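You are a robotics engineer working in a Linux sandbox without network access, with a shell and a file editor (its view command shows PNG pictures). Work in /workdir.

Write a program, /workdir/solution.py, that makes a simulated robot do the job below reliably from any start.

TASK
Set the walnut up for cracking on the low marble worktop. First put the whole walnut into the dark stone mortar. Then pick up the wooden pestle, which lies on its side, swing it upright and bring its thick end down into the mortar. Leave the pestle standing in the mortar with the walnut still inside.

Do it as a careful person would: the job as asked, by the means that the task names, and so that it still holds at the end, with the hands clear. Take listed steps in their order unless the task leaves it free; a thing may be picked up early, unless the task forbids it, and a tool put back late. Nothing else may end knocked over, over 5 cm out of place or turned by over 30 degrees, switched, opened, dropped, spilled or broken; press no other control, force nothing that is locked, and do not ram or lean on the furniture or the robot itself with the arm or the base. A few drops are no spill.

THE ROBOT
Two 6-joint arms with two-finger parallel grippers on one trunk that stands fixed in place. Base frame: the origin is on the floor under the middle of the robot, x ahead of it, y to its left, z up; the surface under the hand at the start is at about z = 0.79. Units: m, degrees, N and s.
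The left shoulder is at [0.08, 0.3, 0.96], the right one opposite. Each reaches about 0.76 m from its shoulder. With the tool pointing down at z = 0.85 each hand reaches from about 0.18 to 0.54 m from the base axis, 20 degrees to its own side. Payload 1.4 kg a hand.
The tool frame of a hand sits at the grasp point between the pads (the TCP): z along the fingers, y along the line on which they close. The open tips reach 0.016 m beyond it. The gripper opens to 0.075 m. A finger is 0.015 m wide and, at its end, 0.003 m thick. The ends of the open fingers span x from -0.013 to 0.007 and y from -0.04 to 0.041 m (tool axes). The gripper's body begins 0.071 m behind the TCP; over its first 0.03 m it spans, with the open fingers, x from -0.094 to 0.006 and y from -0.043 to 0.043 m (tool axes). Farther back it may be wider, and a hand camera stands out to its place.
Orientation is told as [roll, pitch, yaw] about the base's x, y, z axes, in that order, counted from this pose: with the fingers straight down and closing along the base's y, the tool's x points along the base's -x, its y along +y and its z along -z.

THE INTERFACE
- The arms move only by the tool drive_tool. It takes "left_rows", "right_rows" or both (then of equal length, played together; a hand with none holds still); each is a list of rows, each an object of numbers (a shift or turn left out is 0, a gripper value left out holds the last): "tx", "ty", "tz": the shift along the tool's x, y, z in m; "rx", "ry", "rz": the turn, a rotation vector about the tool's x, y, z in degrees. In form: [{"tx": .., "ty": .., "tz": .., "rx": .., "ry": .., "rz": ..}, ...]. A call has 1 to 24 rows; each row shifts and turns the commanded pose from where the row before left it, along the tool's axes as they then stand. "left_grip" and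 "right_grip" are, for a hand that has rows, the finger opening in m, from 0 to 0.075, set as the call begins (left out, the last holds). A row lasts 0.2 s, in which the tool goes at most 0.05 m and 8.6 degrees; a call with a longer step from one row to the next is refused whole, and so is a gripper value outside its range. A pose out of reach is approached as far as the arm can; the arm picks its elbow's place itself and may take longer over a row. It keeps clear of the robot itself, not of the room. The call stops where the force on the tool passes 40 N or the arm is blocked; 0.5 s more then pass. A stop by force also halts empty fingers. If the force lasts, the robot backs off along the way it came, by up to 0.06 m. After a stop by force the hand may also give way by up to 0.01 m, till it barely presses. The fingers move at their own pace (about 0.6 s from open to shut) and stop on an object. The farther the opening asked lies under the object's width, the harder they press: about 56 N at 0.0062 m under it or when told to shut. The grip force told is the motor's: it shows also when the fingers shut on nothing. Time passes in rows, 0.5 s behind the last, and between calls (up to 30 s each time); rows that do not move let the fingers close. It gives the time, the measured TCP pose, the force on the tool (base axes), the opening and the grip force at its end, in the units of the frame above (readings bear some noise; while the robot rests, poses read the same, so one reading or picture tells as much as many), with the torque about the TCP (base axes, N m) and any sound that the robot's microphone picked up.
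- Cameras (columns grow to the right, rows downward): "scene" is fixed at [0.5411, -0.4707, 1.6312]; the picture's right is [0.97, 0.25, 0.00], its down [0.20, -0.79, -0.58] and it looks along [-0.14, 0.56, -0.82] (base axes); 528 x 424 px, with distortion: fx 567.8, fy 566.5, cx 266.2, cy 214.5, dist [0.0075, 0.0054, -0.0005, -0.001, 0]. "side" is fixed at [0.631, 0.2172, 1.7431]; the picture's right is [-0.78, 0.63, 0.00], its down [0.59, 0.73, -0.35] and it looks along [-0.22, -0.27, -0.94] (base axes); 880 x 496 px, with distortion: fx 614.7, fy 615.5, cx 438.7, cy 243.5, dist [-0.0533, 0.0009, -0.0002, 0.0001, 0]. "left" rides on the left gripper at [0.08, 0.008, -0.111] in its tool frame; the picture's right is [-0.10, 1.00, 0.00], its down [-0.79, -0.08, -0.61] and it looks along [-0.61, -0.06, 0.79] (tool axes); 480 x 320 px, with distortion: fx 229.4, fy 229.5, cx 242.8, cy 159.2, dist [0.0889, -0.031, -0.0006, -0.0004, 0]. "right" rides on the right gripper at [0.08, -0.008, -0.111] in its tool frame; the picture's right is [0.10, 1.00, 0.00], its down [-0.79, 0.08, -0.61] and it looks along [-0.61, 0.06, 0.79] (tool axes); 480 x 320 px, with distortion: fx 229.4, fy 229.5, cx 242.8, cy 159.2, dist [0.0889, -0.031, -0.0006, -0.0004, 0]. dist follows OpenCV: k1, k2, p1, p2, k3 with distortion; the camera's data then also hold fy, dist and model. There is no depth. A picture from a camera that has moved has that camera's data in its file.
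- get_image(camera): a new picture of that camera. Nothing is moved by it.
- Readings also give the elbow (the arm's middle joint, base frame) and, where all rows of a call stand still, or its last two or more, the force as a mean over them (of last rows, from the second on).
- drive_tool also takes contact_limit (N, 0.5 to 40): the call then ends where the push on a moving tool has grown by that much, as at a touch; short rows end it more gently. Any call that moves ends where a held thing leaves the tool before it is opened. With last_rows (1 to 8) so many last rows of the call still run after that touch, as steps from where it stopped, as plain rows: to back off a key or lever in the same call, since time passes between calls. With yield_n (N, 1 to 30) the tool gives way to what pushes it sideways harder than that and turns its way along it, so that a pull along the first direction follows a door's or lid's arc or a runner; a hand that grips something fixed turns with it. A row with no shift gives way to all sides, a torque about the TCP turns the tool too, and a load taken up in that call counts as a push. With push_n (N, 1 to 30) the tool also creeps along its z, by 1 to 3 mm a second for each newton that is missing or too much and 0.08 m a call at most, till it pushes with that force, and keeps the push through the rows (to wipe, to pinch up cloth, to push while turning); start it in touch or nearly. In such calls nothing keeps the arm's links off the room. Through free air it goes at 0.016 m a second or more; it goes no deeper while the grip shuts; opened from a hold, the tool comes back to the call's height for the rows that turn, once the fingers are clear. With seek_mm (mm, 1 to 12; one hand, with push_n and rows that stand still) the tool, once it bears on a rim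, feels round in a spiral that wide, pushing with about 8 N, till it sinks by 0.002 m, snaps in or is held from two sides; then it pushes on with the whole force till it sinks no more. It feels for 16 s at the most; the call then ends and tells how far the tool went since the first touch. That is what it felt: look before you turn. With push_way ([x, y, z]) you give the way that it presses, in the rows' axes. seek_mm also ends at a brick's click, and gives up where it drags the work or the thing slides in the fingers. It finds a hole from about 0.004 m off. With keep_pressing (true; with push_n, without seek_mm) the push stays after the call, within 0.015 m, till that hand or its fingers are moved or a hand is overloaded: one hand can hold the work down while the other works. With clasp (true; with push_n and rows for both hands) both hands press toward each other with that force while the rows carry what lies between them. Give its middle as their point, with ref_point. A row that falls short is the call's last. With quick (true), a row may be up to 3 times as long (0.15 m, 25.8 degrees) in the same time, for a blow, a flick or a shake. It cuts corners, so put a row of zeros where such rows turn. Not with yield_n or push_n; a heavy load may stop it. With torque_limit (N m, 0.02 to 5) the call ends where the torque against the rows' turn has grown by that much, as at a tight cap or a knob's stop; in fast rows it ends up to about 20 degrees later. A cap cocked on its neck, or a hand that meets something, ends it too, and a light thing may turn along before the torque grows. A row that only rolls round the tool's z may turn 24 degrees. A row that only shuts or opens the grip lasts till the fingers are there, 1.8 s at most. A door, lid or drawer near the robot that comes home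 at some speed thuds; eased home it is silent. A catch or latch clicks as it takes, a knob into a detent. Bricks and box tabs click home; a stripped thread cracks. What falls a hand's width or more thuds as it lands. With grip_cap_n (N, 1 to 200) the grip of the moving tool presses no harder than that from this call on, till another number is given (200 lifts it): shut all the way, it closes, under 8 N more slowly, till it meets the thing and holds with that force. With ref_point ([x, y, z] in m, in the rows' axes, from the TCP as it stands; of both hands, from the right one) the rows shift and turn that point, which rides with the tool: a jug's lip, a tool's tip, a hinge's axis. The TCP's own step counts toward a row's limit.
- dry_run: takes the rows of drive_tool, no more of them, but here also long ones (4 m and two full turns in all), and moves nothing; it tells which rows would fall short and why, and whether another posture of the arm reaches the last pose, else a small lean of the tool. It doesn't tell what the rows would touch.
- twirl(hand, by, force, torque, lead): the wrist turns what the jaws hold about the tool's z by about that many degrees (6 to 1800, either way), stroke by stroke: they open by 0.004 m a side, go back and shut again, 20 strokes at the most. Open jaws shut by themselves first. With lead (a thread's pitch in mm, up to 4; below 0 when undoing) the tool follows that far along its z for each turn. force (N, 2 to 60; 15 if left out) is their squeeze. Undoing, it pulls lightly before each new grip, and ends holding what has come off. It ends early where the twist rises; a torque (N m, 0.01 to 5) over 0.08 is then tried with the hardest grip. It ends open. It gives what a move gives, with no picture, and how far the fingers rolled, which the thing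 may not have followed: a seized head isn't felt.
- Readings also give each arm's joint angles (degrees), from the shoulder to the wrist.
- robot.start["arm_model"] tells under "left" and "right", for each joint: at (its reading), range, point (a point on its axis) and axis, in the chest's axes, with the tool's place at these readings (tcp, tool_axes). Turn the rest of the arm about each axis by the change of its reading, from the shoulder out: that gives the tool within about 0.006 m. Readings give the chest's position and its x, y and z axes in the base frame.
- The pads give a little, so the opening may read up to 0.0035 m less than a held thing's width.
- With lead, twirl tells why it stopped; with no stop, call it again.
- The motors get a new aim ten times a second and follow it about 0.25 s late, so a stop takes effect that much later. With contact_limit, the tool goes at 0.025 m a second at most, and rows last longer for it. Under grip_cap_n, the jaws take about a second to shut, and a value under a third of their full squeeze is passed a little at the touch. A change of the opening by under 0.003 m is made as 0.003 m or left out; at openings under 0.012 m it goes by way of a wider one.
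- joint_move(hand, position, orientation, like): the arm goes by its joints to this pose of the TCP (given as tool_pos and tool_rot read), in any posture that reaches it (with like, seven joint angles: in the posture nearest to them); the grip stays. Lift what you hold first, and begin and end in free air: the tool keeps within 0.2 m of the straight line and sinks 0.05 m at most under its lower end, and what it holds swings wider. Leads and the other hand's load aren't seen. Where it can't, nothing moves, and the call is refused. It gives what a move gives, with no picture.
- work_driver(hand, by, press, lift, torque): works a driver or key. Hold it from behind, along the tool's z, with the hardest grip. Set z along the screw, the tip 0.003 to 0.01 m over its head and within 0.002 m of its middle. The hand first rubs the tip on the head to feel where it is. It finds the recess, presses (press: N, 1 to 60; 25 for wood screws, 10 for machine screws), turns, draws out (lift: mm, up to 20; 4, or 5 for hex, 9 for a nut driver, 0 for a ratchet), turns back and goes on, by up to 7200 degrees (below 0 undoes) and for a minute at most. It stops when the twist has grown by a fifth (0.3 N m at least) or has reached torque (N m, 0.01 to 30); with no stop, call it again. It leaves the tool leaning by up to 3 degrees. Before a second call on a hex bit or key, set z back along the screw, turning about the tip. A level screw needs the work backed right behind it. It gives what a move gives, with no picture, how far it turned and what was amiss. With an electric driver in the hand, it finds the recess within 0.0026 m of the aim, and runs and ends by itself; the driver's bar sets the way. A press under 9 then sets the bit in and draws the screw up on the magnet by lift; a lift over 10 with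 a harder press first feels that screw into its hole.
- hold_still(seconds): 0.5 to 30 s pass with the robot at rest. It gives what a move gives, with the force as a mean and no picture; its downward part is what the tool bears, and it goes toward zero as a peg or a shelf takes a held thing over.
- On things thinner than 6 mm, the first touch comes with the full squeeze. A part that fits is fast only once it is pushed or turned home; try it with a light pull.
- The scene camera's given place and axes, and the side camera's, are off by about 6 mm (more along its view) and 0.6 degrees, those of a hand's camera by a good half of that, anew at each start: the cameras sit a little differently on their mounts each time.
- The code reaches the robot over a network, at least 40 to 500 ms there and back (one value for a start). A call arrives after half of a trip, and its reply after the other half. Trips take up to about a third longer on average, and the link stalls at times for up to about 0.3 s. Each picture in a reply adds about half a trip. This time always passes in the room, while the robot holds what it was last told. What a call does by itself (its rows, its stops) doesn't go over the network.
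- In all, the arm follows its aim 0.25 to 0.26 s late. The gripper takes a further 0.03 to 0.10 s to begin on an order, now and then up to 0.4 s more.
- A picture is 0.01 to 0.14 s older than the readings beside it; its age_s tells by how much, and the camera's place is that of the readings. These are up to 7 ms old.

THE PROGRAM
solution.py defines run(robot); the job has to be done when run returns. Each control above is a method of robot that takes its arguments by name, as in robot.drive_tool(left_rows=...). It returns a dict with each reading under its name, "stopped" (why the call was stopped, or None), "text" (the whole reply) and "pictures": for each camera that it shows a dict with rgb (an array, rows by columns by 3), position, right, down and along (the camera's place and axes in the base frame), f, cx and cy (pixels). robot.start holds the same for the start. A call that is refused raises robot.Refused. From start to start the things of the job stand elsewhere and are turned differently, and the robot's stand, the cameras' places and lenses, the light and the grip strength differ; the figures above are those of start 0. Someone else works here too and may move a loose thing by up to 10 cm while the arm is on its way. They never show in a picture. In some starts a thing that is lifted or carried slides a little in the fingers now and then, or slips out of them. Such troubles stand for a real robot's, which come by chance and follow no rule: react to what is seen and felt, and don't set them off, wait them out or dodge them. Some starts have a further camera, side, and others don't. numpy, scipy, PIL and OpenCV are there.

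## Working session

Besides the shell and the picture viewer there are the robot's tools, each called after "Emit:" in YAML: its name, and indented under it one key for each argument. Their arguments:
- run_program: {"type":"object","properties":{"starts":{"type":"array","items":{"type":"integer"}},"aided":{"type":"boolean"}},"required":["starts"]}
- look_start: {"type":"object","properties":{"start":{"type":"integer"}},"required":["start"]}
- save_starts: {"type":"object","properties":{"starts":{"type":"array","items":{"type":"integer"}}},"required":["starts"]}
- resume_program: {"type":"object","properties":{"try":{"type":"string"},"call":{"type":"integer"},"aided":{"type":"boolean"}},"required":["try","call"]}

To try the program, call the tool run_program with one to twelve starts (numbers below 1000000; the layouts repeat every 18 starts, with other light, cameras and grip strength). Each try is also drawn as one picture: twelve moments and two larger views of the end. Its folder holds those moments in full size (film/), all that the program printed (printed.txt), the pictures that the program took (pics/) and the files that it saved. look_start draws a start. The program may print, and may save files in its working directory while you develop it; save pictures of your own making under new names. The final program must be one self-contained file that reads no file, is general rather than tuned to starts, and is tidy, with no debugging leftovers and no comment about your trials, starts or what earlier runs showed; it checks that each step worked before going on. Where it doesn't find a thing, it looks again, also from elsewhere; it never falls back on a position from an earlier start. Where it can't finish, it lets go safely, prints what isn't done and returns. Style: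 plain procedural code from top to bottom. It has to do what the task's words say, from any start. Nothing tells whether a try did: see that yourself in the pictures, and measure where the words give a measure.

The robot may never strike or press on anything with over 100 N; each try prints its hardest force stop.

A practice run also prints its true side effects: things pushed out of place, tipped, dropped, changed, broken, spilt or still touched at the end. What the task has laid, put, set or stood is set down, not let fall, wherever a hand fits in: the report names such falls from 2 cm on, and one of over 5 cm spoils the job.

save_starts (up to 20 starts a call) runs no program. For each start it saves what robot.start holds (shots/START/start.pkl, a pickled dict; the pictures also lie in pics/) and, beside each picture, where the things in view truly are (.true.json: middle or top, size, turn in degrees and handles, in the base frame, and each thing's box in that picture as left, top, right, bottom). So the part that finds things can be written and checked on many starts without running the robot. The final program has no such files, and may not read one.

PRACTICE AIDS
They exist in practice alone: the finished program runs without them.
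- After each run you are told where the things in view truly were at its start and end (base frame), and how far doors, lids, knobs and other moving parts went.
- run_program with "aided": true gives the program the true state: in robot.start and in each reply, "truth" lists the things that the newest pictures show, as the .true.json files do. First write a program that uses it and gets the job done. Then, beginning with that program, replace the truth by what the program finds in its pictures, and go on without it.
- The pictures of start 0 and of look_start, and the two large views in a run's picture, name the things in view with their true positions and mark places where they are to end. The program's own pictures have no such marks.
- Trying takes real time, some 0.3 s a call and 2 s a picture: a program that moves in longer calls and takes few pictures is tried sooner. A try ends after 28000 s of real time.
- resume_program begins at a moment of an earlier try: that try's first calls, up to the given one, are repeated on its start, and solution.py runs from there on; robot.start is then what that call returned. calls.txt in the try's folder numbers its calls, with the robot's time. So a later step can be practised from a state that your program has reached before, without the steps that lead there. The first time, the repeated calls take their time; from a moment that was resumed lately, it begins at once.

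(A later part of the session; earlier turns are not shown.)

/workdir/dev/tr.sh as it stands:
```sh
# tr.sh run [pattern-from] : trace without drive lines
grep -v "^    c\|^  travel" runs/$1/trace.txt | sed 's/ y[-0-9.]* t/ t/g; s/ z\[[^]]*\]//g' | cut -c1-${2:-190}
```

Emit:
run_program:
  starts: [40001,40002,40003,40004,40005,40006,40007,40008]
  aided: true

```text
start 40001: the program ran to its end; ended at 202 s after 98 calls; force stops 0; side effects: none; picture: runs/014_start40001/film.png
truly, at the start (base frame, m): walnut middle [0.408, -0.176, 0.806], turned 10.0 degrees; stone mortar middle [0.616, -0.031, 0.848], turned -144.0 degrees; pestle middle [0.5, 0.1, 0.807], turned 0.0 degrees; pecorino piece middle [0.57, -0.44, 0.825], turned -96.0 degrees; pecorino piece middle [0.57, -0.5, 0.825], turned -82.0 degrees; dry bread crust middle [0.625, -0.44, 0.825], turned -98.0 degrees; wooden board middle [0.6, -0.47, 0.8], turned -90.0 degrees; dry bread crust middle [0.625, -0.5, 0.825], turned -95.0 degrees
truly, at the end (base frame, m): walnut middle [0.627, -0.015, 0.837], turned 40.0 degrees; stone mortar middle [0.616, -0.031, 0.848], turned -144.0 degrees; pestle middle [0.603, -0.072, 0.915], turned 138.0 degrees; pecorino piece middle [0.57, -0.44, 0.825], turned -96.0 degrees; dry bread crust middle [0.625, -0.44, 0.825], turned -98.0 degrees; pecorino piece middle [0.57, -0.5, 0.825], turned -82.0 degrees; wooden board middle [0.6, -0.47, 0.8], turned -90.0 degrees; dry bread crust middle [0.625, -0.5, 0.825], turned -95.0 degrees
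truly, parts that move: oven door turns from 0 (shut) to 88 (open) degrees: -0 at the start, -0 to -0 on the way, -0 at the end
Trying again: the walnut slipped out of the right hand.
Trying again: the pestle slipped out of the left hand.
The walnut is in the mortar and the pestle stands in it.

start 40002: the program ran to its end; ended at 196 s after 102 calls; force stops 0; side effects: none; picture: runs/014_start40002/film.png
truly, at the start (base frame, m): walnut middle [0.602, -0.191, 0.806], turned 150.0 degrees; stone mortar middle [0.645, 0.003, 0.848], turned 144.0 degrees; pestle middle [0.55, 0.2, 0.807], turned 0.0 degrees; pecorino piece middle [0.62, -0.34, 0.825], turned -96.0 degrees; pecorino piece middle [0.62, -0.4, 0.825], turned -82.0 degrees; wooden board middle [0.65, -0.37, 0.8], turned -90.0 degrees; curtain ring middle [0.332, 0.105, 0.7], slid to 0.0 (shut 0.0, open 0.239); dry bread crust middle [0.675, -0.34, 0.825], turned -98.0 degrees; curtain ring middle [0.332, -0.09, 0.7], slid to 0.0 (shut 0.0, open 0.399); dry bread crust middle [0.675, -0.4, 0.825], turned -95.0 degrees; bowl middle [0.665, -0.65, 0.821], turned 103.0 degrees
truly, at the end (base frame, m): walnut middle [0.659, 0.019, 0.837], turned -163.0 degrees; stone mortar middle [0.645, 0.003, 0.848], turned 144.0 degrees; pestle middle [0.631, -0.038, 0.915], turned 153.0 degrees; pecorino piece middle [0.62, -0.34, 0.825], turned -96.0 degrees; pecorino piece middle [0.62, -0.4, 0.825], turned -82.0 degrees; wooden board middle [0.65, -0.37, 0.8], turned -90.0 degrees; dry bread crust middle [0.675, -0.34, 0.825], turned -98.0 degrees; dry bread crust middle [0.675, -0.4, 0.825], turned -95.0 degrees
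truly, parts that move: curtain ring slides from 0 (shut) to 239 (open) mm: 0 at the start, 0 to 0 on the way, 0 at the end; curtain ring slides from 0 (shut) to 399 (open) mm: 0 at the start, 0 to 0 on the way, 0 at the end; drum grater drum turns from 0 (shut) to 360 (open) degrees: 0 at the start, 0 to 0 on the way, 0 at the end; oven door turns from 0 (shut) to 88 (open) degrees: -0 at the start, -0 to -0 on the way, -0 at the end
Trying again: the walnut slipped out of the right hand.
Trying again: the pestle slipped out of the left hand.
The walnut is in the mortar and the pestle stands in it.

start 40003: the program ran to its end; ended at 256 s after 149 calls; force stops 0; side effects: none; picture: runs/014_start40003/film.png
truly, at the start (base frame, m): walnut middle [0.47, -0.072, 0.806], turned 14.0 degrees; stone mortar middle [0.655, -0.034, 0.848], turned -162.0 degrees; pestle middle [0.6, 0.15, 0.807], turned 0.0 degrees; curtain ring middle [0.382, 0.318, 0.7], slid to 0.0 (shut 0.0, open 0.08); curtain ring middle [0.382, -0.252, 0.7], slid to 0.0 (shut 0.0, open 0.478); curtain ring middle [0.382, -0.366, 0.7], slid to 0.0 (shut 0.0, open 0.558); curtain ring middle [0.382, 0.176, 0.7], slid to 0.0 (shut 0.0, open 0.159); curtain ring middle [0.382, -0.455, 0.7], slid to 0.0 (shut 0.0, open 0.638); curtain ring middle [0.382, -0.14, 0.7], slid to 0.0 (shut 0.0, open 0.399); pecorino piece middle [0.67, -0.39, 0.825], turned -96.0 degrees; curtain ring middle [0.382, -0.544, 0.7], slid to 0.0 (shut 0.0, open 0.718); curtain ring middle [0.382, 0.055, 0.7], slid to 0.0 (shut 0.0, open 0.239); curtain ring middle [0.382, -0.051, 0.7], slid to 0.0 (shut 0.0, open 0.319); pecorino piece middle [0.67, -0.45, 0.825], turned -82.0 degrees; wooden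 board middle [0.7, -0.42, 0.8], turned -90.0 degrees; dry bread crust middle [0.725, -0.39, 0.825], turned -98.0 degrees
truly, at the end (base frame, m): walnut middle [0.658, -0.056, 0.836], turned -16.0 degrees; stone mortar middle [0.655, -0.034, 0.848], turned -162.0 degrees; pestle middle [0.655, 0.009, 0.913], turned 134.0 degrees; curtain ring middle [0.382, -0.252, 0.7], slid to 0.0 (shut 0.0, open 0.478); curtain ring middle [0.382, -0.14, 0.7], slid to 0.0 (shut 0.0, open 0.399); pecorino piece middle [0.67, -0.39, 0.825], turned -96.0 degrees; pecorino piece middle [0.67, -0.45, 0.825], turned -82.0 degrees; wooden board middle [0.7, -0.42, 0.8], turned -90.0 degrees; curtain ring middle [0.382, -0.051, 0.7], slid to 0.0 (shut 0.0, open 0.319); dry bread crust middle [0.725, -0.39, 0.825], turned -98.0 degrees; dry bread crust middle [0.725, -0.45, 0.825], turned -95.0 degrees
truly, parts that move: curtain ring slides from 0 (shut) to 80 (open) mm: 0 at the start, 0 to 0 on the way, 0 at the end; curtain ring slides from 0 (shut) to 478 (open) mm: 0 at the start, 0 to 0 on the way, 0 at the end; curtain ring slides from 0 (shut) to 558 (open) mm: 0 at the start, 0 to 0 on the way, 0 at the end; curtain ring slides from 0 (shut) to 159 (open) mm: 0 at the start, 0 to 0 on the way, 0 at the end; curtain ring slides from 0 (shut) to 638 (open) mm: 0 at the start, 0 to 0 on the way, 0 at the end; curtain ring slides from 0 (shut) to 399 (open) mm: 0 at the start, 0 to 0 on the way, 0 at the end; curtain ring slides from 0 (shut) to 718 (open) mm: 0 at the start, 0 to 0 on the way, 0 at the end; curtain ring slides from 0 (shut) to 239 (open) mm: 0 at the start, 0 to 0 on the way, 0 at the end
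Trying again: the walnut slipped out of the right hand.
Trying again: the pestle slipped out of the left hand.
Giving up: the walnut is not to be found.
Not done: the walnut is in the mortar, but the pestle has not been seen standing in it.

start 40004: the program ran to its end; ended at 161 s after 104 calls; force stops 0; side effects: none; picture: runs/014_start40004/film.png
truly, at the start (base frame, m): walnut middle [0.443, -0.266, 0.806], turned -55.0 degrees; stone mortar middle [0.472, -0.039, 0.848], turned 103.0 degrees; pestle middle [0.55, 0.1, 0.807], turned 0.0 degrees; curtain ring middle [0.332, -0.19, 0.7], slid to 0.0 (shut 0.0, open 0.399); curtain ring middle [0.332, 0.126, 0.7], slid to 0.0 (shut 0.0, open 0.159); pecorino piece middle [0.62, -0.44, 0.825], turned -96.0 degrees; curtain ring middle [0.332, -0.101, 0.7], slid to 0.0 (shut 0.0, open 0.319); pecorino piece middle [0.62, -0.5, 0.825], turned -82.0 degrees; wooden board middle [0.65, -0.47, 0.8], turned -90.0 degrees; dry bread crust middle [0.675, -0.44, 0.825], turned -98.0 degrees; dry bread crust middle [0.675, -0.5, 0.825], turned -95.0 degrees
truly, at the end (base frame, m): walnut middle [0.457, -0.051, 0.835], turned -40.0 degrees; stone mortar middle [0.472, -0.039, 0.848], turned 102.0 degrees; pestle middle [0.512, -0.03, 0.915], turned 101.0 degrees; pecorino piece middle [0.62, -0.44, 0.825], turned -96.0 degrees; pecorino piece middle [0.62, -0.5, 0.825], turned -82.0 degrees; dry bread crust middle [0.675, -0.44, 0.825], turned -98.0 degrees; wooden board middle [0.65, -0.47, 0.8], turned -90.0 degrees; dry bread crust middle [0.675, -0.5, 0.825], turned -95.0 degrees
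truly, parts that move: curtain ring slides from 0 (shut) to 399 (open) mm: 0 at the start, 0 to 0 on the way, 0 at the end; curtain ring slides from 0 (shut) to 159 (open) mm: 0 at the start, 0 to 0 on the way, 0 at the end; curtain ring slides from 0 (shut) to 319 (open) mm: 0 at the start, 0 to 0 on the way, 0 at the end; curtain ring slides from 0 (shut) to 239 (open) mm: 0 at the start, 0 to 0 on the way, 0 at the end; curtain ring slides from 0 (shut) to 80 (open) mm: 0 at the start, 0 to 0 on the way, 0 at the end
Trying again: the walnut slipped out of the right hand.
Trying again: the pestle slipped out of the left hand.
The walnut is in the mortar and the pestle stands in it.

start 40005: the program ran to its end; ended at 326 s after 168 calls; force stops 0; side effects: none; picture: runs/014_start40005/film.png
truly, at the start (base frame, m): walnut middle [0.486, -0.223, 0.806], turned -131.0 degrees; stone mortar middle [0.463, -0.109, 0.848], turned 11.0 degrees; pestle middle [0.5, 0.1, 0.807], turned 0.0 degrees; pecorino piece middle [0.57, -0.5, 0.825], turned -82.0 degrees; dry bread crust middle [0.625, -0.44, 0.825], turned -98.0 degrees; wooden board middle [0.6, -0.47, 0.8], turned -90.0 degrees; dry bread crust middle [0.625, -0.5, 0.825], turned -95.0 degrees
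truly, at the end (base frame, m): walnut middle [0.484, -0.193, 0.804], turned -137.0 degrees; stone mortar middle [0.463, -0.109, 0.848], turned 11.0 degrees; pestle middle [0.5, 0.1, 0.807], turned 0.0 degrees; pecorino piece middle [0.57, -0.44, 0.825], turned -96.0 degrees; pecorino piece middle [0.57, -0.5, 0.825], turned -82.0 degrees; dry bread crust middle [0.625, -0.44, 0.825], turned -98.0 degrees; wooden board middle [0.6, -0.47, 0.8], turned -90.0 degrees; dry bread crust middle [0.625, -0.5, 0.825], turned -95.0 degrees
Trying again: the walnut slipped out of the right hand.
Trying again: the walnut is no longer where it was seen.
Trying again: the walnut is no longer where it was seen.
Trying again: the walnut is no longer where it was seen.
Trying again: the walnut is no longer where it was seen.
Trying again: the walnut is no longer where it was seen.
Trying again: the walnut is no longer where it was seen.
Trying again: the walnut is no longer where it was seen.
Trying again: the walnut is no longer where it was seen.
Trying again: the walnut is no longer where it was seen.
Trying again: the walnut is no longer where it was seen.
Trying again: the walnut is no longer where it was seen.
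Not done: the walnut has not been seen in the mortar, nor has the pestle been stood on it.

start 40006: the program ran to its end; ended at 191 s after 126 calls; force stops 0; side effects: none; picture: runs/014_start40006/film.png
truly, at the start (base frame, m): walnut middle [0.517, -0.13, 0.806], turned 112.0 degrees; stone mortar middle [0.685, -0.109, 0.848], turned -86.0 degrees; pestle middle [0.6, 0.2, 0.807], turned 0.0 degrees; curtain ring middle [0.382, -0.316, 0.7], slid to 0.0 (shut 0.0, open 0.558); curtain ring middle [0.382, 0.368, 0.7], slid to 0.0 (shut 0.0, open 0.08); curtain ring middle [0.382, 0.226, 0.7], slid to 0.0 (shut 0.0, open 0.159); curtain ring middle [0.382, -0.202, 0.7], slid to 0.0 (shut 0.0, open 0.478); curtain ring middle [0.382, -0.405, 0.7], slid to 0.0 (shut 0.0, open 0.638); curtain ring middle [0.382, -0.494, 0.7], slid to 0.0 (shut 0.0, open 0.718); curtain ring middle [0.382, 0.105, 0.7], slid to 0.0 (shut 0.0, open 0.239); curtain ring middle [0.382, -0.09, 0.7], slid to 0.0 (shut 0.0, open 0.399); pecorino piece middle [0.67, -0.34, 0.825], turned -96.0 degrees; pecorino piece middle [0.67, -0.4, 0.825], turned -82.0 degrees; wooden board middle [0.7, -0.37, 0.8], turned -90.0 degrees; dry bread crust middle [0.725, -0.34, 0.825], turned -98.0 degrees; dry bread crust middle [0.725, -0.4, 0.825], turned -95.0 degrees
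truly, at the end (base frame, m): walnut middle [0.683, -0.128, 0.835], turned 106.0 degrees; stone mortar middle [0.685, -0.109, 0.848], turned -86.0 degrees; pestle middle [0.692, -0.068, 0.915], turned 155.0 degrees; curtain ring middle [0.382, -0.202, 0.7], slid to 0.0 (shut 0.0, open 0.478); pecorino piece middle [0.67, -0.34, 0.825], turned -96.0 degrees; pecorino piece middle [0.67, -0.4, 0.825], turned -82.0 degrees; curtain ring middle [0.382, -0.09, 0.7], slid to 0.0 (shut 0.0, open 0.399); wooden board middle [0.7, -0.37, 0.8], turned -90.0 degrees; dry bread crust middle [0.725, -0.34, 0.825], turned -98.0 degrees; dry bread crust middle [0.725, -0.4, 0.825], turned -95.0 degrees; curtain ring middle [0.382, -0.001, 0.7], slid to 0.0 (shut 0.0, open 0.319)
truly, parts that move: curtain ring slides from 0 (shut) to 558 (open) mm: 0 at the start, 0 to 0 on the way, 0 at the end; curtain ring slides from 0 (shut) to 80 (open) mm: 0 at the start, 0 to 0 on the way, 0 at the end; curtain ring slides from 0 (shut) to 159 (open) mm: 0 at the start, 0 to 0 on the way, 0 at the end; curtain ring slides from 0 (shut) to 478 (open) mm: 0 at the start, 0 to 0 on the way, 0 at the end; curtain ring slides from 0 (shut) to 638 (open) mm: 0 at the start, 0 to 0 on the way, 0 at the end; curtain ring slides from 0 (shut) to 718 (open) mm: 0 at the start, 0 to 0 on the way, 0 at the end; curtain ring slides from 0 (shut) to 239 (open) mm: 0 at the start, 0 to 0 on the way, 0 at the end; curtain ring slides from 0 (shut) to 399 (open) mm: 0 at the start, 0 to 0 on the way, 0 at the end
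Trying again: the walnut slipped out of the right hand.
Trying again: the pestle slipped out of the left hand.
The walnut is in the mortar and the pestle stands in it.

start 40007: the program ran to its end; ended at 641 s after 293 calls; force stops 0; side effects: walnut on the floor; picture: runs/014_start40007/film.png
truly, at the start (base frame, m): walnut middle [0.644, -0.238, 0.806], turned -151.0 degrees; stone mortar middle [0.685, -0.032, 0.848], turned -156.0 degrees; pestle middle [0.6, 0.1, 0.807], turned 0.0 degrees; curtain ring middle [0.382, -0.302, 0.7], slid to 0.0 (shut 0.0, open 0.478); curtain ring middle [0.382, 0.268, 0.7], slid to 0.0 (shut 0.0, open 0.08); curtain ring middle [0.382, -0.19, 0.7], slid to 0.0 (shut 0.0, open 0.399); curtain ring middle [0.382, -0.416, 0.7], slid to 0.0 (shut 0.0, open 0.558); curtain ring middle [0.382, 0.126, 0.7], slid to 0.0 (shut 0.0, open 0.159); curtain ring middle [0.382, -0.101, 0.7], slid to 0.0 (shut 0.0, open 0.319); curtain ring middle [0.382, -0.505, 0.7], slid to 0.0 (shut 0.0, open 0.638); pecorino piece middle [0.67, -0.44, 0.825], turned -96.0 degrees; pecorino piece middle [0.67, -0.5, 0.825], turned -82.0 degrees; curtain ring middle [0.382, 0.005, 0.7], slid to 0.0 (shut 0.0, open 0.239); wooden board middle [0.7, -0.47, 0.8], turned -90.0 degrees; dry bread crust middle [0.725, -0.44, 0.825], turned -98.0 degrees; dry bread crust middle [0.725, -0.5, 0.825], turned -95.0 degrees
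truly, at the end (base frame, m): walnut middle [-0.231, -0.419, 0.015], turned 10.0 degrees; stone mortar middle [0.685, -0.032, 0.848], turned -156.0 degrees; pestle middle [0.6, 0.1, 0.807], turned 0.0 degrees; curtain ring middle [0.382, -0.19, 0.7], slid to 0.0 (shut 0.0, open 0.399); curtain ring middle [0.382, -0.101, 0.7], slid to 0.0 (shut 0.0, open 0.319); pecorino piece middle [0.67, -0.44, 0.825], turned -96.0 degrees; pecorino piece middle [0.67, -0.5, 0.825], turned -82.0 degrees; dry bread crust middle [0.725, -0.44, 0.825], turned -98.0 degrees; wooden board middle [0.7, -0.47, 0.8], turned -90.0 degrees; curtain ring middle [0.382, 0.005, 0.7], slid to 0.0 (shut 0.0, open 0.239); dry bread crust middle [0.725, -0.5, 0.825], turned -95.0 degrees
truly, parts that move: curtain ring slides from 0 (shut) to 478 (open) mm: 0 at the start, 0 to 0 on the way, 0 at the end; curtain ring slides from 0 (shut) to 80 (open) mm: 0 at the start, 0 to 0 on the way, 0 at the end; curtain ring slides from 0 (shut) to 399 (open) mm: 0 at the start, 0 to 0 on the way, 0 at the end; curtain ring slides from 0 (shut) to 558 (open) mm: 0 at the start, 0 to 0 on the way, 0 at the end; curtain ring slides from 0 (shut) to 159 (open) mm: 0 at the start, 0 to 0 on the way, 0 at the end; curtain ring slides from 0 (shut) to 319 (open) mm: 0 at the start, 0 to 0 on the way, 0 at the end; curtain ring slides from 0 (shut) to 638 (open) mm: 0 at the start, 0 to 0 on the way, 0 at the end; curtain ring slides from 0 (shut) to 239 (open) mm: 0 at the start, 0 to 0 on the way, 0 at the end
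Trying again: the walnut slipped out of the right hand.
Trying again: the left hand cannot get at the walnut.
Trying again: the left hand cannot get at the walnut.
Trying again: the left hand cannot get at the walnut.
Trying again: the left hand cannot get at the walnut.
Trying again: the left hand cannot get at the walnut.
Trying again: the walnut is no longer where it was seen.
Trying again: the left hand cannot get at the walnut.
Trying again: the left hand cannot get at the walnut.
Trying again: the walnut is no longer where it was seen.
Trying again: the left hand cannot get at the walnut.
Trying again: the left hand cannot get at the walnut.
Not done: the walnut has not been seen in the mortar, nor has the pestle been stood on it.

start 40008: the program ran to its end; ended at 326 s after 191 calls; force stops 0; side effects: none; picture: runs/014_start40008/film.png
truly, at the start (base frame, m): walnut middle [0.643, -0.239, 0.806], turned 93.0 degrees; stone mortar middle [0.7, -0.043, 0.848], turned 94.0 degrees; pestle middle [0.6, 0.1, 0.807], turned 0.0 degrees; curtain ring middle [0.382, -0.302, 0.7], slid to 0.0 (shut 0.0, open 0.478); curtain ring middle [0.382, 0.268, 0.7], slid to 0.0 (shut 0.0, open 0.08); curtain ring middle [0.382, -0.19, 0.7], slid to 0.0 (shut 0.0, open 0.399); curtain ring middle [0.382, -0.416, 0.7], slid to 0.0 (shut 0.0, open 0.558); curtain ring middle [0.382, 0.126, 0.7], slid to 0.0 (shut 0.0, open 0.159); curtain ring middle [0.382, -0.101, 0.7], slid to 0.0 (shut 0.0, open 0.319); curtain ring middle [0.382, -0.505, 0.7], slid to 0.0 (shut 0.0, open 0.638); pecorino piece middle [0.67, -0.44, 0.825], turned -96.0 degrees; pecorino piece middle [0.67, -0.5, 0.825], turned -82.0 degrees; wooden board middle [0.7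, -0.47, 0.8], turned -90.0 degrees; dry bread crust middle [0.725, -0.44, 0.825], turned -98.0 degrees; dry bread crust middle [0.725, -0.5, 0.825], turned -95.0 degrees
truly, at the end (base frame, m): walnut middle [0.683, -0.043, 0.835], turned 104.0 degrees; stone mortar middle [0.7, -0.043, 0.848], turned 94.0 degrees; pestle middle [0.476, 0.164, 0.806], turned -19.0 degrees; curtain ring middle [0.382, -0.101, 0.7], slid to 0.0 (shut 0.0, open 0.319); pecorino piece middle [0.67, -0.44, 0.825], turned -96.0 degrees; pecorino piece middle [0.67, -0.5, 0.825], turned -82.0 degrees; dry bread crust middle [0.725, -0.44, 0.825], turned -98.0 degrees; wooden board middle [0.7, -0.47, 0.8], turned -90.0 degrees; curtain ring middle [0.382, 0.005, 0.7], slid to 0.0 (shut 0.0, open 0.239); dry bread crust middle [0.725, -0.5, 0.825], turned -95.0 degrees
truly, parts that move: curtain ring slides from 0 (shut) to 478 (open) mm: 0 at the start, 0 to 0 on the way, 0 at the end; curtain ring slides from 0 (shut) to 80 (open) mm: 0 at the start, 0 to 0 on the way, 0 at the end; curtain ring slides from 0 (shut) to 399 (open) mm: 0 at the start, 0 to 0 on the way, 0 at the end; curtain ring slides from 0 (shut) to 558 (open) mm: 0 at the start, 0 to 0 on the way, 0 at the end; curtain ring slides from 0 (shut) to 159 (open) mm: 0 at the start, 0 to 0 on the way, 0 at the end; curtain ring slides from 0 (shut) to 319 (open) mm: 0 at the start, 0 to 0 on the way, 0 at the end; curtain ring slides from 0 (shut) to 638 (open) mm: 0 at the start, 0 to 0 on the way, 0 at the end; oven door turns from 0 (shut) to 88 (open) degrees: -0 at the start, -0 to -0 on the way, -0 at the end
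Trying again: the walnut slipped out of the right hand.
Trying again: the pestle is no longer where it was seen.
Trying again: the pestle is no longer where it was seen.
Trying again: the pestle is no longer where it was seen.
Trying again: the pestle is no longer where it was seen.
Trying again: the pestle is no longer where it was seen.
Trying again: the pestle is no longer where it was seen.
Trying again: the pestle is no longer where it was seen.
Trying again: the pestle is no longer where it was seen.
Trying again: the pestle is no longer where it was seen.
Trying again: the pestle is no longer where it was seen.
Not done: the walnut is in the mortar, but the pestle has not been seen standing in it.
```

```bash
cd /workdir; for r in 40003 40005; do echo == $r; sh dev/tr.sh 014_start$r 175 | awk '/DROPPED/{n++} n>='$([ $r = 40003 ] && echo 2 || echo 1) | head -22; done
```

```text
== 40003
TROUBLE DROPPED pestle [0.6433, -0.0159, 1.1113] [-178.8, -83.7, 164.4] 0.0
TROUBLE the pestle slipped out of the left hand
TRUE survey #28 mortar [0.655, -0.034, 0.848] t0 | walnut [0.658, -0.056, 0.836] t41 | pestle [0.653, -0.068, 0.9] t39 |
scene #28 mortar [ 0.6634 -0.0389  0.8522] [0. 0. 1.] q 0.92 seen 1.00 fill 0.84 apart 1.00 strain 1.7 vs truth [ 8. -5.  4.]
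located False #28 mortar [ 0.6634 -0.0389  0.848 ] [0. 0. 1.] q 0.00 vs truth [ 8. -5.  0.]
standing? [0.79 0.51] #28 pestle [ 0.6551 -0.074   0.9001] [ 0.07 -0.65  0.75] q 0.51 vs truth [ 2. -6.  0.]
from hand #29 mortar [ 0.657  -0.0303  0.8516] [-0.01 -0.03  1.  ] q 0.90 seen 0.67 fill 0.82 apart 0.94 strain 0.9 vs truth [2. 4. 4.]
standing? [0.82 0.71] #30 pestle [ 0.6634 -0.0729  0.9001] [-0.   -0.66  0.75] q 0.71 vs truth [10. -5.  0.]
located True #30 pestle [ 0.6634 -0.0729  0.9001] [-0.   -0.66  0.75] q 0.71 vs truth [10. -5.  0.]
from hand #31 mortar [ 0.657  -0.0304  0.8498] [-0.01 -0.01  1.  ] q 0.85 seen 0.85 fill 0.91 apart 0.96 strain 0.4 vs truth [2. 4. 2.]
standing? [0.7  0.52] #31 pestle [ 0.6634 -0.0729  0.9001] [-0.   -0.66  0.75] q 0.52 vs truth [10. -5.  0.]
from hand #32 mortar [ 0.6577 -0.0297  0.8522] [-0.01 -0.03  1.  ] q 0.91 seen 0.69 fill 0.82 apart 0.95 strain 1.1 vs truth [3. 4. 4.]
standing? [0.87 0.69] #33 pestle [ 0.6634 -0.0729  0.9001] [-0.   -0.66  0.75] q 0.69 vs truth [10. -5.  0.]
located True #33 pestle [ 0.6634 -0.0729  0.9001] [-0.   -0.66  0.75] q 0.69 vs truth [10. -5.  0.]
grasp ((6.022082089583079), (0.14)) 84.17903050548502
still? scene 0.003 #34 mortar [ 0.6636 -0.041   0.8544] [-0.  0.  1.] q 0.88 seen 0.87 fill 0.84 apart 1.00 strain 0.6 vs truth [ 9. -7.  6.]
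target [ 0.6575 -0.0994  0.932 ] [ 0.6577 -0.0994  0.9335]
[(np.float32(0.03), 0), ((0.03), 15), ((0.02), 30)]
held #35 pestle [ 0.6644 -0.0707  0.9065] [ 0.   -0.65  0.76] q 0.03 seen 0.28 fill 0.00 apart 0.59 strain 0.0 vs truth [ 9. -2.  3.]
load [ 0.0404 -0.      0.0033] [-1.    -0.    -0.001] -> [ 0.0404 -0.      0.0033] [-1.    -0.    -0.001]
stand 4.11 [0.0, 120.0, 24.0, 0.037] [ 0.53 -0.6  -0.  ]
still? scene 0.002 #36 mortar [ 0.6633 -0.0405  0.8533] [-0.  0.  1.] q 0.89 seen 0.91 fill 0.91 apart 0.98 strain 0.3 vs truth [ 8. -7.  5.]
== 40005
TROUBLE DROPPED walnut [0.4988, -0.2239, 0.9752] [-13.9, -29.5, 97.2] 0.0
TROUBLE the walnut slipped out of the right hand
TRUE survey #9 mortar [0.463, -0.109, 0.848] t0 | walnut [0.484, -0.193, 0.804] t90 | pestle [0.5, 0.1, 0.807] t92 |
scene #9 mortar [ 0.4578 -0.1119  0.8487] [-0.  0.  1.] q 1.00 seen 1.00 fill 0.96 apart 1.00 strain 1.5 vs truth [-5. -3.  1.]
located False #9 mortar [ 0.4578 -0.1119  0.848 ] [0. 0. 1.] q 0.00 vs truth [-5. -3.  0.]
standing? [0.  0.3] #9 pestle [ 0.4878 -0.1397  0.9032] [ 0.26 -0.46  0.85] q 0.00 vs truth [ -12. -240.   96.]
from hand #10 mortar [ 0.4593 -0.1101  0.8476] [ 0.02 -0.01  1.  ] q 0.88 seen 0.79 fill 0.96 apart 1.00 strain 0.5 vs truth [-4. -1. -0.]
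right #11 pestle [0.5072 0.102  0.8012] [ 1.   -0.06 -0.03] q 0.91 seen 0.63 fill 0.89 apart 0.88 strain 0.5 vs truth [ 7.  2. -6.]
scene #11 pestle [0.4927 0.0926 0.8067] [-1.    0.08 -0.03] q 0.66 seen 1.00 fill 0.67 apart 0.99 strain 0.4 vs truth [-7. -7. -0.]
located False #11 pestle [0.5018 0.0985 0.8065] [ 1.   -0.06 -0.03] q 0.00 vs truth [ 2. -1. -1.]
scene #11 walnut [ 0.4809 -0.1949  0.8062] [0.12 0.99 0.  ] q 0.93 seen 1.00 fill 0.86 apart 1.00 strain 0.2 vs truth [-3. -2.  2.]
located False #11 walnut [ 0.4809 -0.1949  0.8055] [0.12 0.99 0.  ] q 0.00 vs truth [-3. -2.  1.]
close #12 walnut [ 0.4781 -0.1922  0.8064] [0.63 0.78 0.01] q 0.94 seen 1.00 fill 0.89 apart 1.00 strain 0.8 vs truth [-6.  1.  2.]
still? scene 0.001 #13 mortar [ 0.4583 -0.1123  0.8487] [-0.  0.  1.] q 0.98 seen 0.34 fill 1.00 apart 1.00 strain 0.0 vs truth [-5. -3.  1.]
follow #14 walnut [ 0.4792 -0.1874  0.8064] [0.63 0.77 0.01] q 0.04 seen 1.00 fill 0.12 apart 0.19 strain 0.2 vs truth [-5.  6.  2.]
TROUBLE the walnut is no longer where it was seen
TRUE survey #15 mortar [0.463, -0.109, 0.848] t0 | walnut [0.484, -0.193, 0.804] t90 | pestle [0.5, 0.1, 0.807] t92 |
scene #15 mortar [ 0.4579 -0.1119  0.8488] [-0.  0.  1.] q 1.00 seen 1.00 fill 0.97 apart 1.00 strain 1.5 vs truth [-5. -3.  1.]
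located False #15 mortar [ 0.4579 -0.1119  0.848 ] [0. 0. 1.] q 0.00 vs truth [-5. -3.  0.]
standing? [0.   0.32] #15 pestle [ 0.4789 -0.147   0.9032] [ 0.39 -0.35  0.85] q 0.00 vs truth [ -21. -247.   96.]
from hand #16 mortar [ 0.4589 -0.1101  0.8478] [ 0.02 -0.01  1.  ] q 0.94 seen 0.78 fill 0.95 apart 1.00 strain 1.4 vs truth [-4. -1. -0.]
right #17 pestle [0.5069 0.1015 0.8019] [ 1.   -0.06 -0.03] q 0.85 seen 0.53 fill 0.86 apart 0.89 strain 0.6 vs truth [ 7.  1. -5.]
```

```bash
cd /workdir && echo == 40007; sh dev/tr.sh 014_start40007 175 | awk '/DROPPED/{n++} n>=1' | head -14; echo == 40008;  sh dev/tr.sh 014_start40008 175 | awk '/^grasp/{n++} n>=1' | head -26; cat dev/vlog.py
```

```text
== 40007
TROUBLE DROPPED walnut [0.6149, -0.0738, 0.9898] [-0.3, -48.2, 22.4] 0.0
TROUBLE the walnut slipped out of the right hand
TRUE survey #8 mortar [0.685, -0.032, 0.848] t0 | walnut [-0.231, -0.419, 0.015] t132 | pestle [0.6, 0.1, 0.807] t92 |
scene #8 mortar [ 0.681  -0.0448  0.8504] [0. 0. 1.] q 0.61 seen 1.00 fill 0.90 apart 1.00 strain 0.6 vs truth [ -4. -13.   2.]
located False #8 mortar [ 0.681  -0.0448  0.848 ] [0. 0. 1.] q 0.00 vs truth [ -4. -13.   0.]
scene #8 pestle [0.5944 0.0875 0.8068] [ 1.    0.   -0.03] q 1.00 seen 1.00 fill 0.89 apart 0.63 strain 1.3 vs truth [ -6. -13.  -0.]
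located False #8 pestle [0.5944 0.0875 0.8065] [ 1.    0.   -0.03] q 0.00 vs truth [ -6. -13.  -1.]
from hand #9 mortar [ 0.6839 -0.0296  0.8451] [ 0.04 -0.02  1.  ] q 0.96 seen 0.73 fill 0.90 apart 0.98 strain 1.0 vs truth [-1.  2. -3.]
from hand none #11
from hand none #13
from hand #15 mortar [ 0.6847 -0.0362  0.8436] [ 0.03 -0.    1.  ] q 0.89 seen 0.69 fill 0.99 apart 1.00 strain 1.8 vs truth [-0. -4. -4.]
from hand #17 mortar [ 0.7209 -0.0619  0.8557] [-0.04  0.    1.  ] q 0.81 seen 0.49 fill 1.00 apart 0.98 strain 1.1 vs truth [ 36. -30.   8.]
left #18 walnut [0.7279 0.0778 0.8022] [ 0.99  0.16 -0.01] q 0.78 seen 0.82 fill 0.68 apart 0.93 strain 0.5 vs truth [959. 497. 787.]
located False #18 walnut [0.7279 0.0778 0.8055] [0.99 0.16 0.  ] q 0.00 vs truth [959. 497. 790.]
== 40008
grasp (-inf, None) False
still? scene 0.005 #20 mortar [ 0.6833 -0.0459  0.8569] [ 0. -0.  1.] q 0.95 seen 1.00 fill 0.85 apart 1.00 strain 0.9 vs truth [-17.  -3.   9.]
follow #21 pestle [0.5946 0.103  0.7956] [ 0.99 -0.03 -0.12] q 0.75 seen 0.69 fill 0.84 apart 1.00 strain 0.4 vs truth [ -5.   3. -11.]
loose 0.72 steady 0.44
follow #22 pestle [0.6031 0.107  0.7928] [ 0.99 -0.01 -0.15] q 0.72 seen 0.86 fill 0.81 apart 0.99 strain 0.8 vs truth [  3.   7. -14.]
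loose 0.56 steady 0.46
follow #23 pestle [0.6031 0.1056 0.7945] [ 0.99 -0.04 -0.15] q 0.46 seen 0.72 fill 0.73 apart 0.98 strain 0.9 vs truth [  3.   6. -13.]
target [0.5923 0.106  0.8006] [0.5934 0.1071 0.8021]
[((0.69), 1), ((0.76), 4), ((0.1), 30)]
held #24 pestle [0.6093 0.1048 0.8193] [ 0.99 -0.03 -0.11] q 0.69 seen 0.53 fill 0.75 apart 0.97 strain 0.9 vs truth [  4.   7. -12.]
load [-0.003  -0.      0.0099] [-0.828 -0.     0.561] -> [-0.0042  0.0006  0.0102] [-0.827 -0.01   0.562]
rest [[0.48, 0.2, 0.81], 60.0, (3.08), np.float32(0.97)] [0.4608 0.1655 0.8127]
TRUE laid #25 mortar [0.7, -0.043, 0.848] t0 | walnut [0.683, -0.043, 0.835] t48 | pestle [0.471, 0.166, 0.813] t87 |
close #26 pestle [0.4653 0.1632 0.8004] [ 0.47  0.88 -0.03] q 0.87 seen 1.00 fill 0.73 apart 1.00 strain 1.3 vs truth [-11.  -1.  -6.]
grasp ((6.616666666666667), (0.128)) 0.0
still? scene 0.005 #27 mortar [ 0.6832 -0.0459  0.8569] [ 0. -0.  1.] q 0.97 seen 1.00 fill 0.85 apart 1.00 strain 0.9 vs truth [-17.  -3.   9.]
follow #28 pestle [0.4716 0.1614 0.8004] [ 0.48  0.88 -0.03] q 0.48 seen 0.47 fill 0.74 apart 1.00 strain 0.3 vs truth [-4. -3. -6.]
loose 0.57 steady 0.46
follow #29 pestle [0.4733 0.1604 0.8004] [ 0.48  0.88 -0.03] q 0.46 seen 0.44 fill 0.76 apart 1.00 strain 0.1 vs truth [-3. -4. -6.]
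loose 0.78 steady 0.45
follow #30 pestle [0.4603 0.1281 0.7991] [ 0.44  0.9  -0.02] q 0.78 seen 0.33 fill 0.87 apart 0.94 strain 1.2 vs truth [-16. -36.  -7.]
TROUBLE the pestle is no longer where it was seen
TRUE survey #31 mortar [0.7, -0.043, 0.848] t0 | walnut [0.683, -0.043, 0.835] t48 | pestle [0.476, 0.164, 0.806] t92 |
scene #31 mortar [ 0.6818 -0.0487  0.8532] [ 0. -0.  1.] q 0.89 seen 1.00 fill 0.86 apart 1.00 strain 2.0 vs truth [-18.  -6.   5.]
located False #31 mortar [ 0.6818 -0.0487  0.848 ] [0. 0. 1.] q 0.00 vs truth [-18.  -6.   0.]
scene #31 pestle [0.4556 0.1601 0.8077] [ 0.5   0.86 -0.03] q 0.89 seen 1.00 fill 0.88 apart 0.66 strain 1.4 vs truth [-20.  -4.   2.]
import sys,pickle; sys.path.insert(0,'dev')
from tfind import *
def views(run):
    log=pickle.load(open(run+'/log.pkl','rb')); s,_=load(0); out=[]
    for e in log:
        job=mkjob(s); job.reading=e['reading']; job.camera_shift=e['shift']; job.things={k:thing_at(k,*v) for k,v in e['things'].items()}
        out.append((e,job))
    return out
if __name__=='__main__':
    ims=[]
    for a in sys.argv[1:]:
        run,ks=a.split(':'); V=views('runs/'+run)
        for k in (eval(ks+',') if ks else range(len(V))):
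            e,job=V[k]; v=make_view(job,e['camera'],e['picture']); fits=[thing_at(*f) for f in e.get('fits',[])]
            im=draw(v,fits,None if e['camera'] in HANDS else np.array(job.things['mortar'].middle)+[0,0,.06] if 'mortar' in job.things else None,half=110,size=400)[:400]
            if e['camera'] not in HANDS: im=im[50:317] if im.shape[0]==400 else im[:267]
            cv2.putText(im,'%s #%d %s'%(run,k,e['camera']),(3,14),0,.45,(0,255,255)); ims.append(im)
    cv2.imwrite('dev/a.png',mont(ims,4))
```

```bash
cd /workdir && python3 dev/vlog.py 014_start40005:9,12,14 014_start40007:17,18 014_start40008:26,28,29,30 014_start40003:35,37,38; sh dev/tr.sh 014_start40003 175 | awk '/^stand/{n++} n>=1' | tail -n +3 | head -30 | cut -c1-150
```

```text
scene #0 walnut [ 0.4757 -0.0729  0.806 ] [ 0.99  0.11 -0.  ] q 0.90 seen 1.00 fill 0.93 apart 1.00 strain 0.3 vs truth [ 6. -1.  0.]
located False #0 walnut [ 0.4757 -0.0729  0.8055] [0.99 0.11 0.  ] q 0.00 vs truth [ 6. -1. -1.]
DROP plan 20 54
close #1 walnut [ 0.4683 -0.069   0.809 ] [ 0.99 -0.15  0.02] q 0.88 seen 1.00 fill 0.91 apart 1.00 strain 0.8 vs truth [-2.  3.  3.]
still? scene 0.001 #2 mortar [ 0.6632 -0.0372  0.8494] [0. 0. 1.] q 0.86 seen 1.00 fill 0.95 apart 0.79 strain 0.1 vs truth [ 8. -3.  1.]
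follow #3 walnut [ 0.4666 -0.0702  0.8112] [ 1.   -0.02  0.02] q 0.91 seen 1.00 fill 0.92 apart 1.00 strain 0.6 vs truth [-3.  2.  5.]
follow #4 walnut [ 0.4655 -0.0706  0.8121] [1.   0.02 0.03] q 0.93 seen 1.00 fill 0.92 apart 1.00 strain 0.3 vs truth [-5.  1.  6.]
follow #5 walnut [ 0.465  -0.071   0.8113] [1.   0.03 0.03] q 0.99 seen 1.00 fill 0.90 apart 1.00 strain 0.2 vs truth [-5.  1.  5.]
target [ 0.4637 -0.0718  0.8172] [ 0.4645 -0.0712  0.8175]
held #6 walnut [ 0.473  -0.0653  0.8432] [0.87 0.49 0.07] q 0.94 seen 0.45 fill 0.94 apart 1.00 strain 0.3 vs truth [-4.  1.  5.]
load [-0.0021 -0.      0.0028] [-0.996  0.     0.084] -> [-0.0026 -0.0002  0.0038] [-0.996 -0.     0.084]
close #7 mortar [ 0.6581 -0.0334  0.8503] [-0.02 -0.01  1.  ] q 0.71 seen 0.64 fill 0.95 apart 0.89 strain 0.5 vs truth [3. 1. 2.]
held #8 walnut [ 0.6099 -0.0581  0.9593] [0.75 0.33 0.57] q 0.97 seen 0.45 fill 0.92 apart 0.69 strain 0.4 vs truth [-2. -2.  2.]
load [-0.0026 -0.0002  0.0038] [-0.996 -0.     0.084] -> [-0.0033 -0.0004  0.0047] [-0.996  0.     0.084]
release 0.8885000000000001 [50.0, 0.02, 0.009] [ 0.671  -0.0272  0.889 ]
TROUBLE DROPPED walnut [0.6451, -0.0407, 0.947] [0.2, -49.4, 23.6] 0.0
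TROUBLE the walnut slipped out of the right hand
TRUE survey #9 mortar [0.655, -0.034, 0.848] t0 | walnut [0.663, -0.046, 0.835] t48 | pestle [0.6, 0.15, 0.807] t92 |
scene #9 mortar [ 0.6632 -0.0369  0.8492] [0. 0. 1.] q 0.85 seen 1.00 fill 0.88 apart 0.78 strain 0.3 vs truth [ 8. -3.  1.]
located False #9 mortar [ 0.6632 -0.0369  0.848 ] [0. 0. 1.] q 0.00 vs truth [ 8. -3.  0.]
scene #9 pestle [0.6097 0.1461 0.8064] [-0.99  0.14 -0.03] q 0.75 seen 0.68 fill 0.82 apart 0.91 strain 0.6 vs truth [10. -4. -1.]
standing? [0.33 0.49] #9 pestle [0.6307 0.0031 0.92  ] [1. 0. 0.] q 0.33 vs truth [  31. -147.  113.]
located False #9 pestle [0.6097 0.1461 0.8065] [-0.99  0.14 -0.03] q 0.00 vs truth [10. -4. -1.]
from hand #10 mortar [ 0.657  -0.0296  0.8517] [-0.01 -0.03  1.  ] q 0.92 seen 0.68 fill 0.85 apart 0.98 strain 0.9 vs truth [2. 4. 4.]
inside [ 0.009 -0.012 -0.012] 0.7 0.98
located True #11 walnut [ 0.6722 -0.0489  0.836 ] [1. 0. 0.] q 0.00 vs truth [ 9. -3.  1.]
close #12 pestle [0.6086 0.1358 0.8104] [ 1.   -0.05  0.  ] q 0.92 seen 1.00 fill 0.88 apart 1.00 strain 1.3 vs truth [  9. -14.   3.]
grasp (-inf, None) False
still? scene 0.001 #13 mortar [ 0.6632 -0.0373  0.8496] [0. 0. 1.] q 0.81 seen 1.00 fill 0.89 apart 0.77 strain 0.1 vs truth [ 8. -3.  2.]
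follow #14 pestle [0.6037 0.1425 0.8095] [ 1.   -0.05 -0.01] q 0.81 seen 0.68 fill 0.90 apart 1.00 strain 0.4 vs truth [ 4. -8.  3.]
```

View /workdir/dev/a.png

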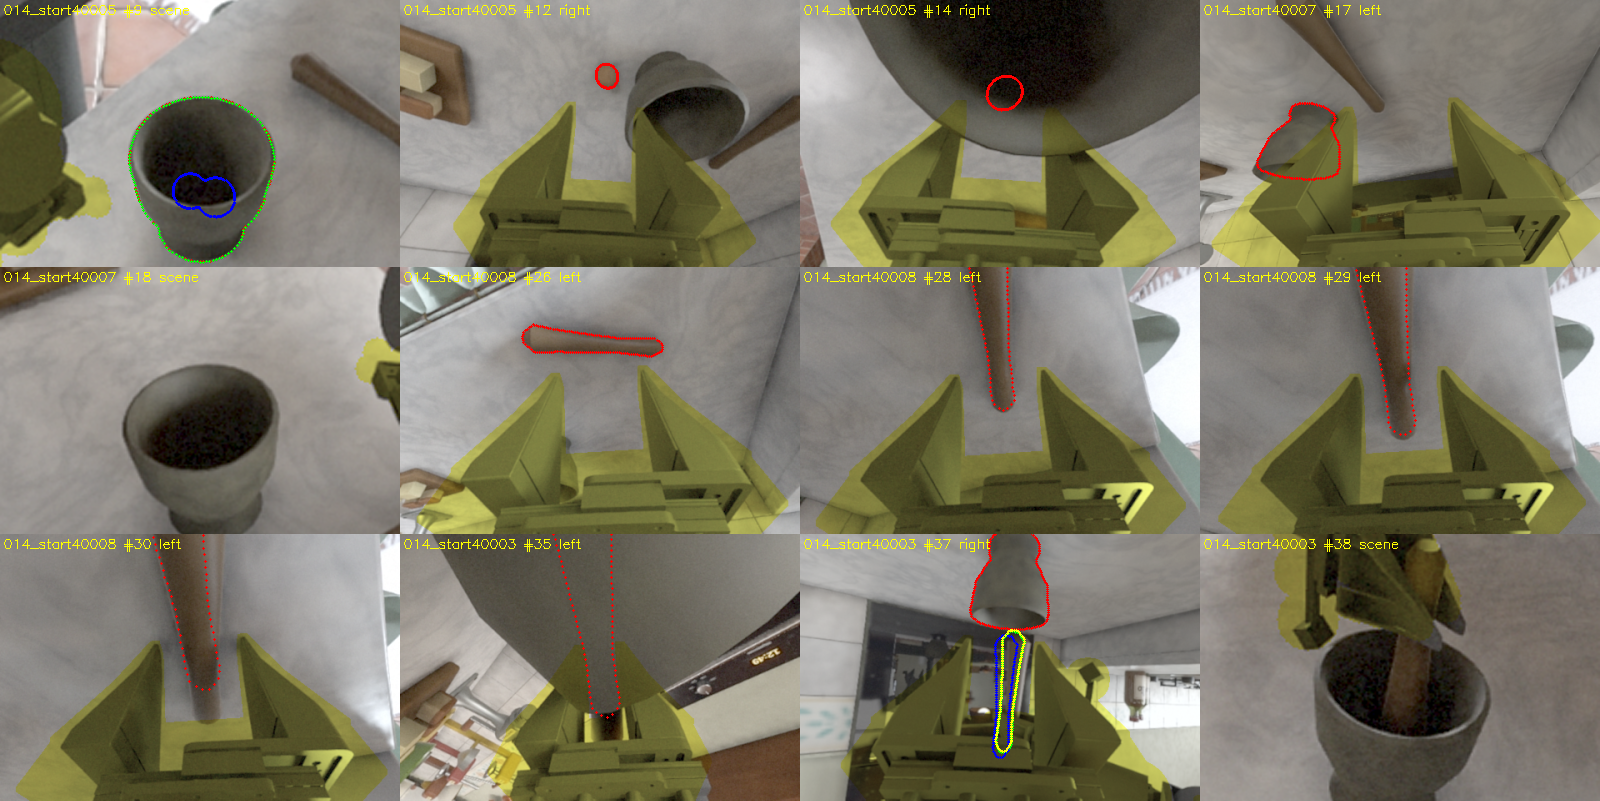

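```bash
cd /workdir && sh dev/tr.sh 014_start40003 175 | awk '/^stand /{n++} n>=1' | tail -n +3 | head -32 | cut -c1-160
```

```text
from hand #27 mortar [ 0.6566 -0.0299  0.8516] [-0.02 -0.01  1.  ] q 0.83 seen 0.91 fill 1.00 apart 0.97 strain 1.0 vs truth [2. 4. 4.]
sighted #27 pestle [ 0.6735 -0.0176  1.04  ] [0.04 0.01 1.  ] q 0.72 seen 0.76 fill 0.71 apart 0.86 strain 1.8 vs truth [ 8. -2.  2.]
sighted #27 pestle [ 0.6741 -0.0247  1.0489] [0.04 0.06 1.  ] q 0.69 seen 0.74 fill 0.66 apart 0.82 strain 2.7 vs truth [ 9. -9. 11.]
sighted #27 pestle [ 0.6733 -0.0179  1.0377] [ 0.04 -0.02  1.  ] q 0.73 seen 0.76 fill 0.71 apart 0.87 strain 1.5 vs truth [ 8. -2. -0.]
  relative error: kin [-15.   3.  21.] seen [ 0.  1. -0.] tilt kin 0.7 seen 2.7 true 2
TROUBLE DROPPED pestle [0.6433, -0.0159, 1.1113] [-178.8, -83.7, 164.4] 0.0
TROUBLE the pestle slipped out of the left hand
TRUE survey #28 mortar [0.655, -0.034, 0.848] t0 | walnut [0.658, -0.056, 0.836] t41 | pestle [0.653, -0.068, 0.9] t39 |
scene #28 mortar [ 0.6634 -0.0389  0.8522] [0. 0. 1.] q 0.92 seen 1.00 fill 0.84 apart 1.00 strain 1.7 vs truth [ 8. -5.  4.]
located False #28 mortar [ 0.6634 -0.0389  0.848 ] [0. 0. 1.] q 0.00 vs truth [ 8. -5.  0.]
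standing? [0.79 0.51] #28 pestle [ 0.6551 -0.074   0.9001] [ 0.07 -0.65  0.75] q 0.51 vs truth [ 2. -6.  0.]
from hand #29 mortar [ 0.657  -0.0303  0.8516] [-0.01 -0.03  1.  ] q 0.90 seen 0.67 fill 0.82 apart 0.94 strain 0.9 vs truth [2. 4. 4.]
standing? [0.82 0.71] #30 pestle [ 0.6634 -0.0729  0.9001] [-0.   -0.66  0.75] q 0.71 vs truth [10. -5.  0.]
located True #30 pestle [ 0.6634 -0.0729  0.9001] [-0.   -0.66  0.75] q 0.71 vs truth [10. -5.  0.]
from hand #31 mortar [ 0.657  -0.0304  0.8498] [-0.01 -0.01  1.  ] q 0.85 seen 0.85 fill 0.91 apart 0.96 strain 0.4 vs truth [2. 4. 2.]
standing? [0.7  0.52] #31 pestle [ 0.6634 -0.0729  0.9001] [-0.   -0.66  0.75] q 0.52 vs truth [10. -5.  0.]
from hand #32 mortar [ 0.6577 -0.0297  0.8522] [-0.01 -0.03  1.  ] q 0.91 seen 0.69 fill 0.82 apart 0.95 strain 1.1 vs truth [3. 4. 4.]
standing? [0.87 0.69] #33 pestle [ 0.6634 -0.0729  0.9001] [-0.   -0.66  0.75] q 0.69 vs truth [10. -5.  0.]
located True #33 pestle [ 0.6634 -0.0729  0.9001] [-0.   -0.66  0.75] q 0.69 vs truth [10. -5.  0.]
grasp ((6.022082089583079), (0.14)) 84.17903050548502
still? scene 0.003 #34 mortar [ 0.6636 -0.041   0.8544] [-0.  0.  1.] q 0.88 seen 0.87 fill 0.84 apart 1.00 strain 0.6 vs truth [ 9. -7.  6.]
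target [ 0.6575 -0.0994  0.932 ] [ 0.6577 -0.0994  0.9335]
[(np.float32(0.03), 0), ((0.03), 15), ((0.02), 30)]
held #35 pestle [ 0.6644 -0.0707  0.9065] [ 0.   -0.65  0.76] q 0.03 seen 0.28 fill 0.00 apart 0.59 strain 0.0 vs truth [ 9. -2.  3.]
load [ 0.0404 -0.      0.0033] [-1.    -0.    -0.001] -> [ 0.0404 -0.      0.0033] [-1.    -0.    -0.001]
stand 4.11 [0.0, 120.0, 24.0, 0.037] [ 0.53 -0.6  -0.  ]
still? scene 0.002 #36 mortar [ 0.6633 -0.0405  0.8533] [-0.  0.  1.] q 0.89 seen 0.91 fill 0.91 apart 0.98 strain 0.3 vs truth [ 8. -7.  5.]
from hand #37 mortar [ 0.6576 -0.0296  0.8509] [-0.01 -0.01  1.  ] q 0.74 seen 0.85 fill 1.00 apart 0.83 strain 1.3 vs truth [3. 4. 3.]
sighted #37 pestle [ 0.6593 -0.0197  1.028 ] [0.07 0.01 1.  ] q 0.75 seen 0.68 fill 0.71 apart 0.64 strain 1.1 vs truth [ 8. -4. -2.]
sighted #37 pestle [ 0.6601 -0.0278  1.036 ] [0.07 0.06 1.  ] q 0.71 seen 0.67 fill 0.68 apart 0.76 strain 2.0 vs truth [  9. -12.   6.]
sighted #37 pestle [ 0.6591 -0.0198  1.0261] [0.07 0.01 1.  ] q 0.71 seen 0.70 fill 0.71 apart 0.64 strain 1.3 vs truth [ 8. -4. -4.]
  relative error: kin [ 3.  0. 13.] seen [-0.  1. -2.] tilt kin 1.1 seen 4.2 true 4
```

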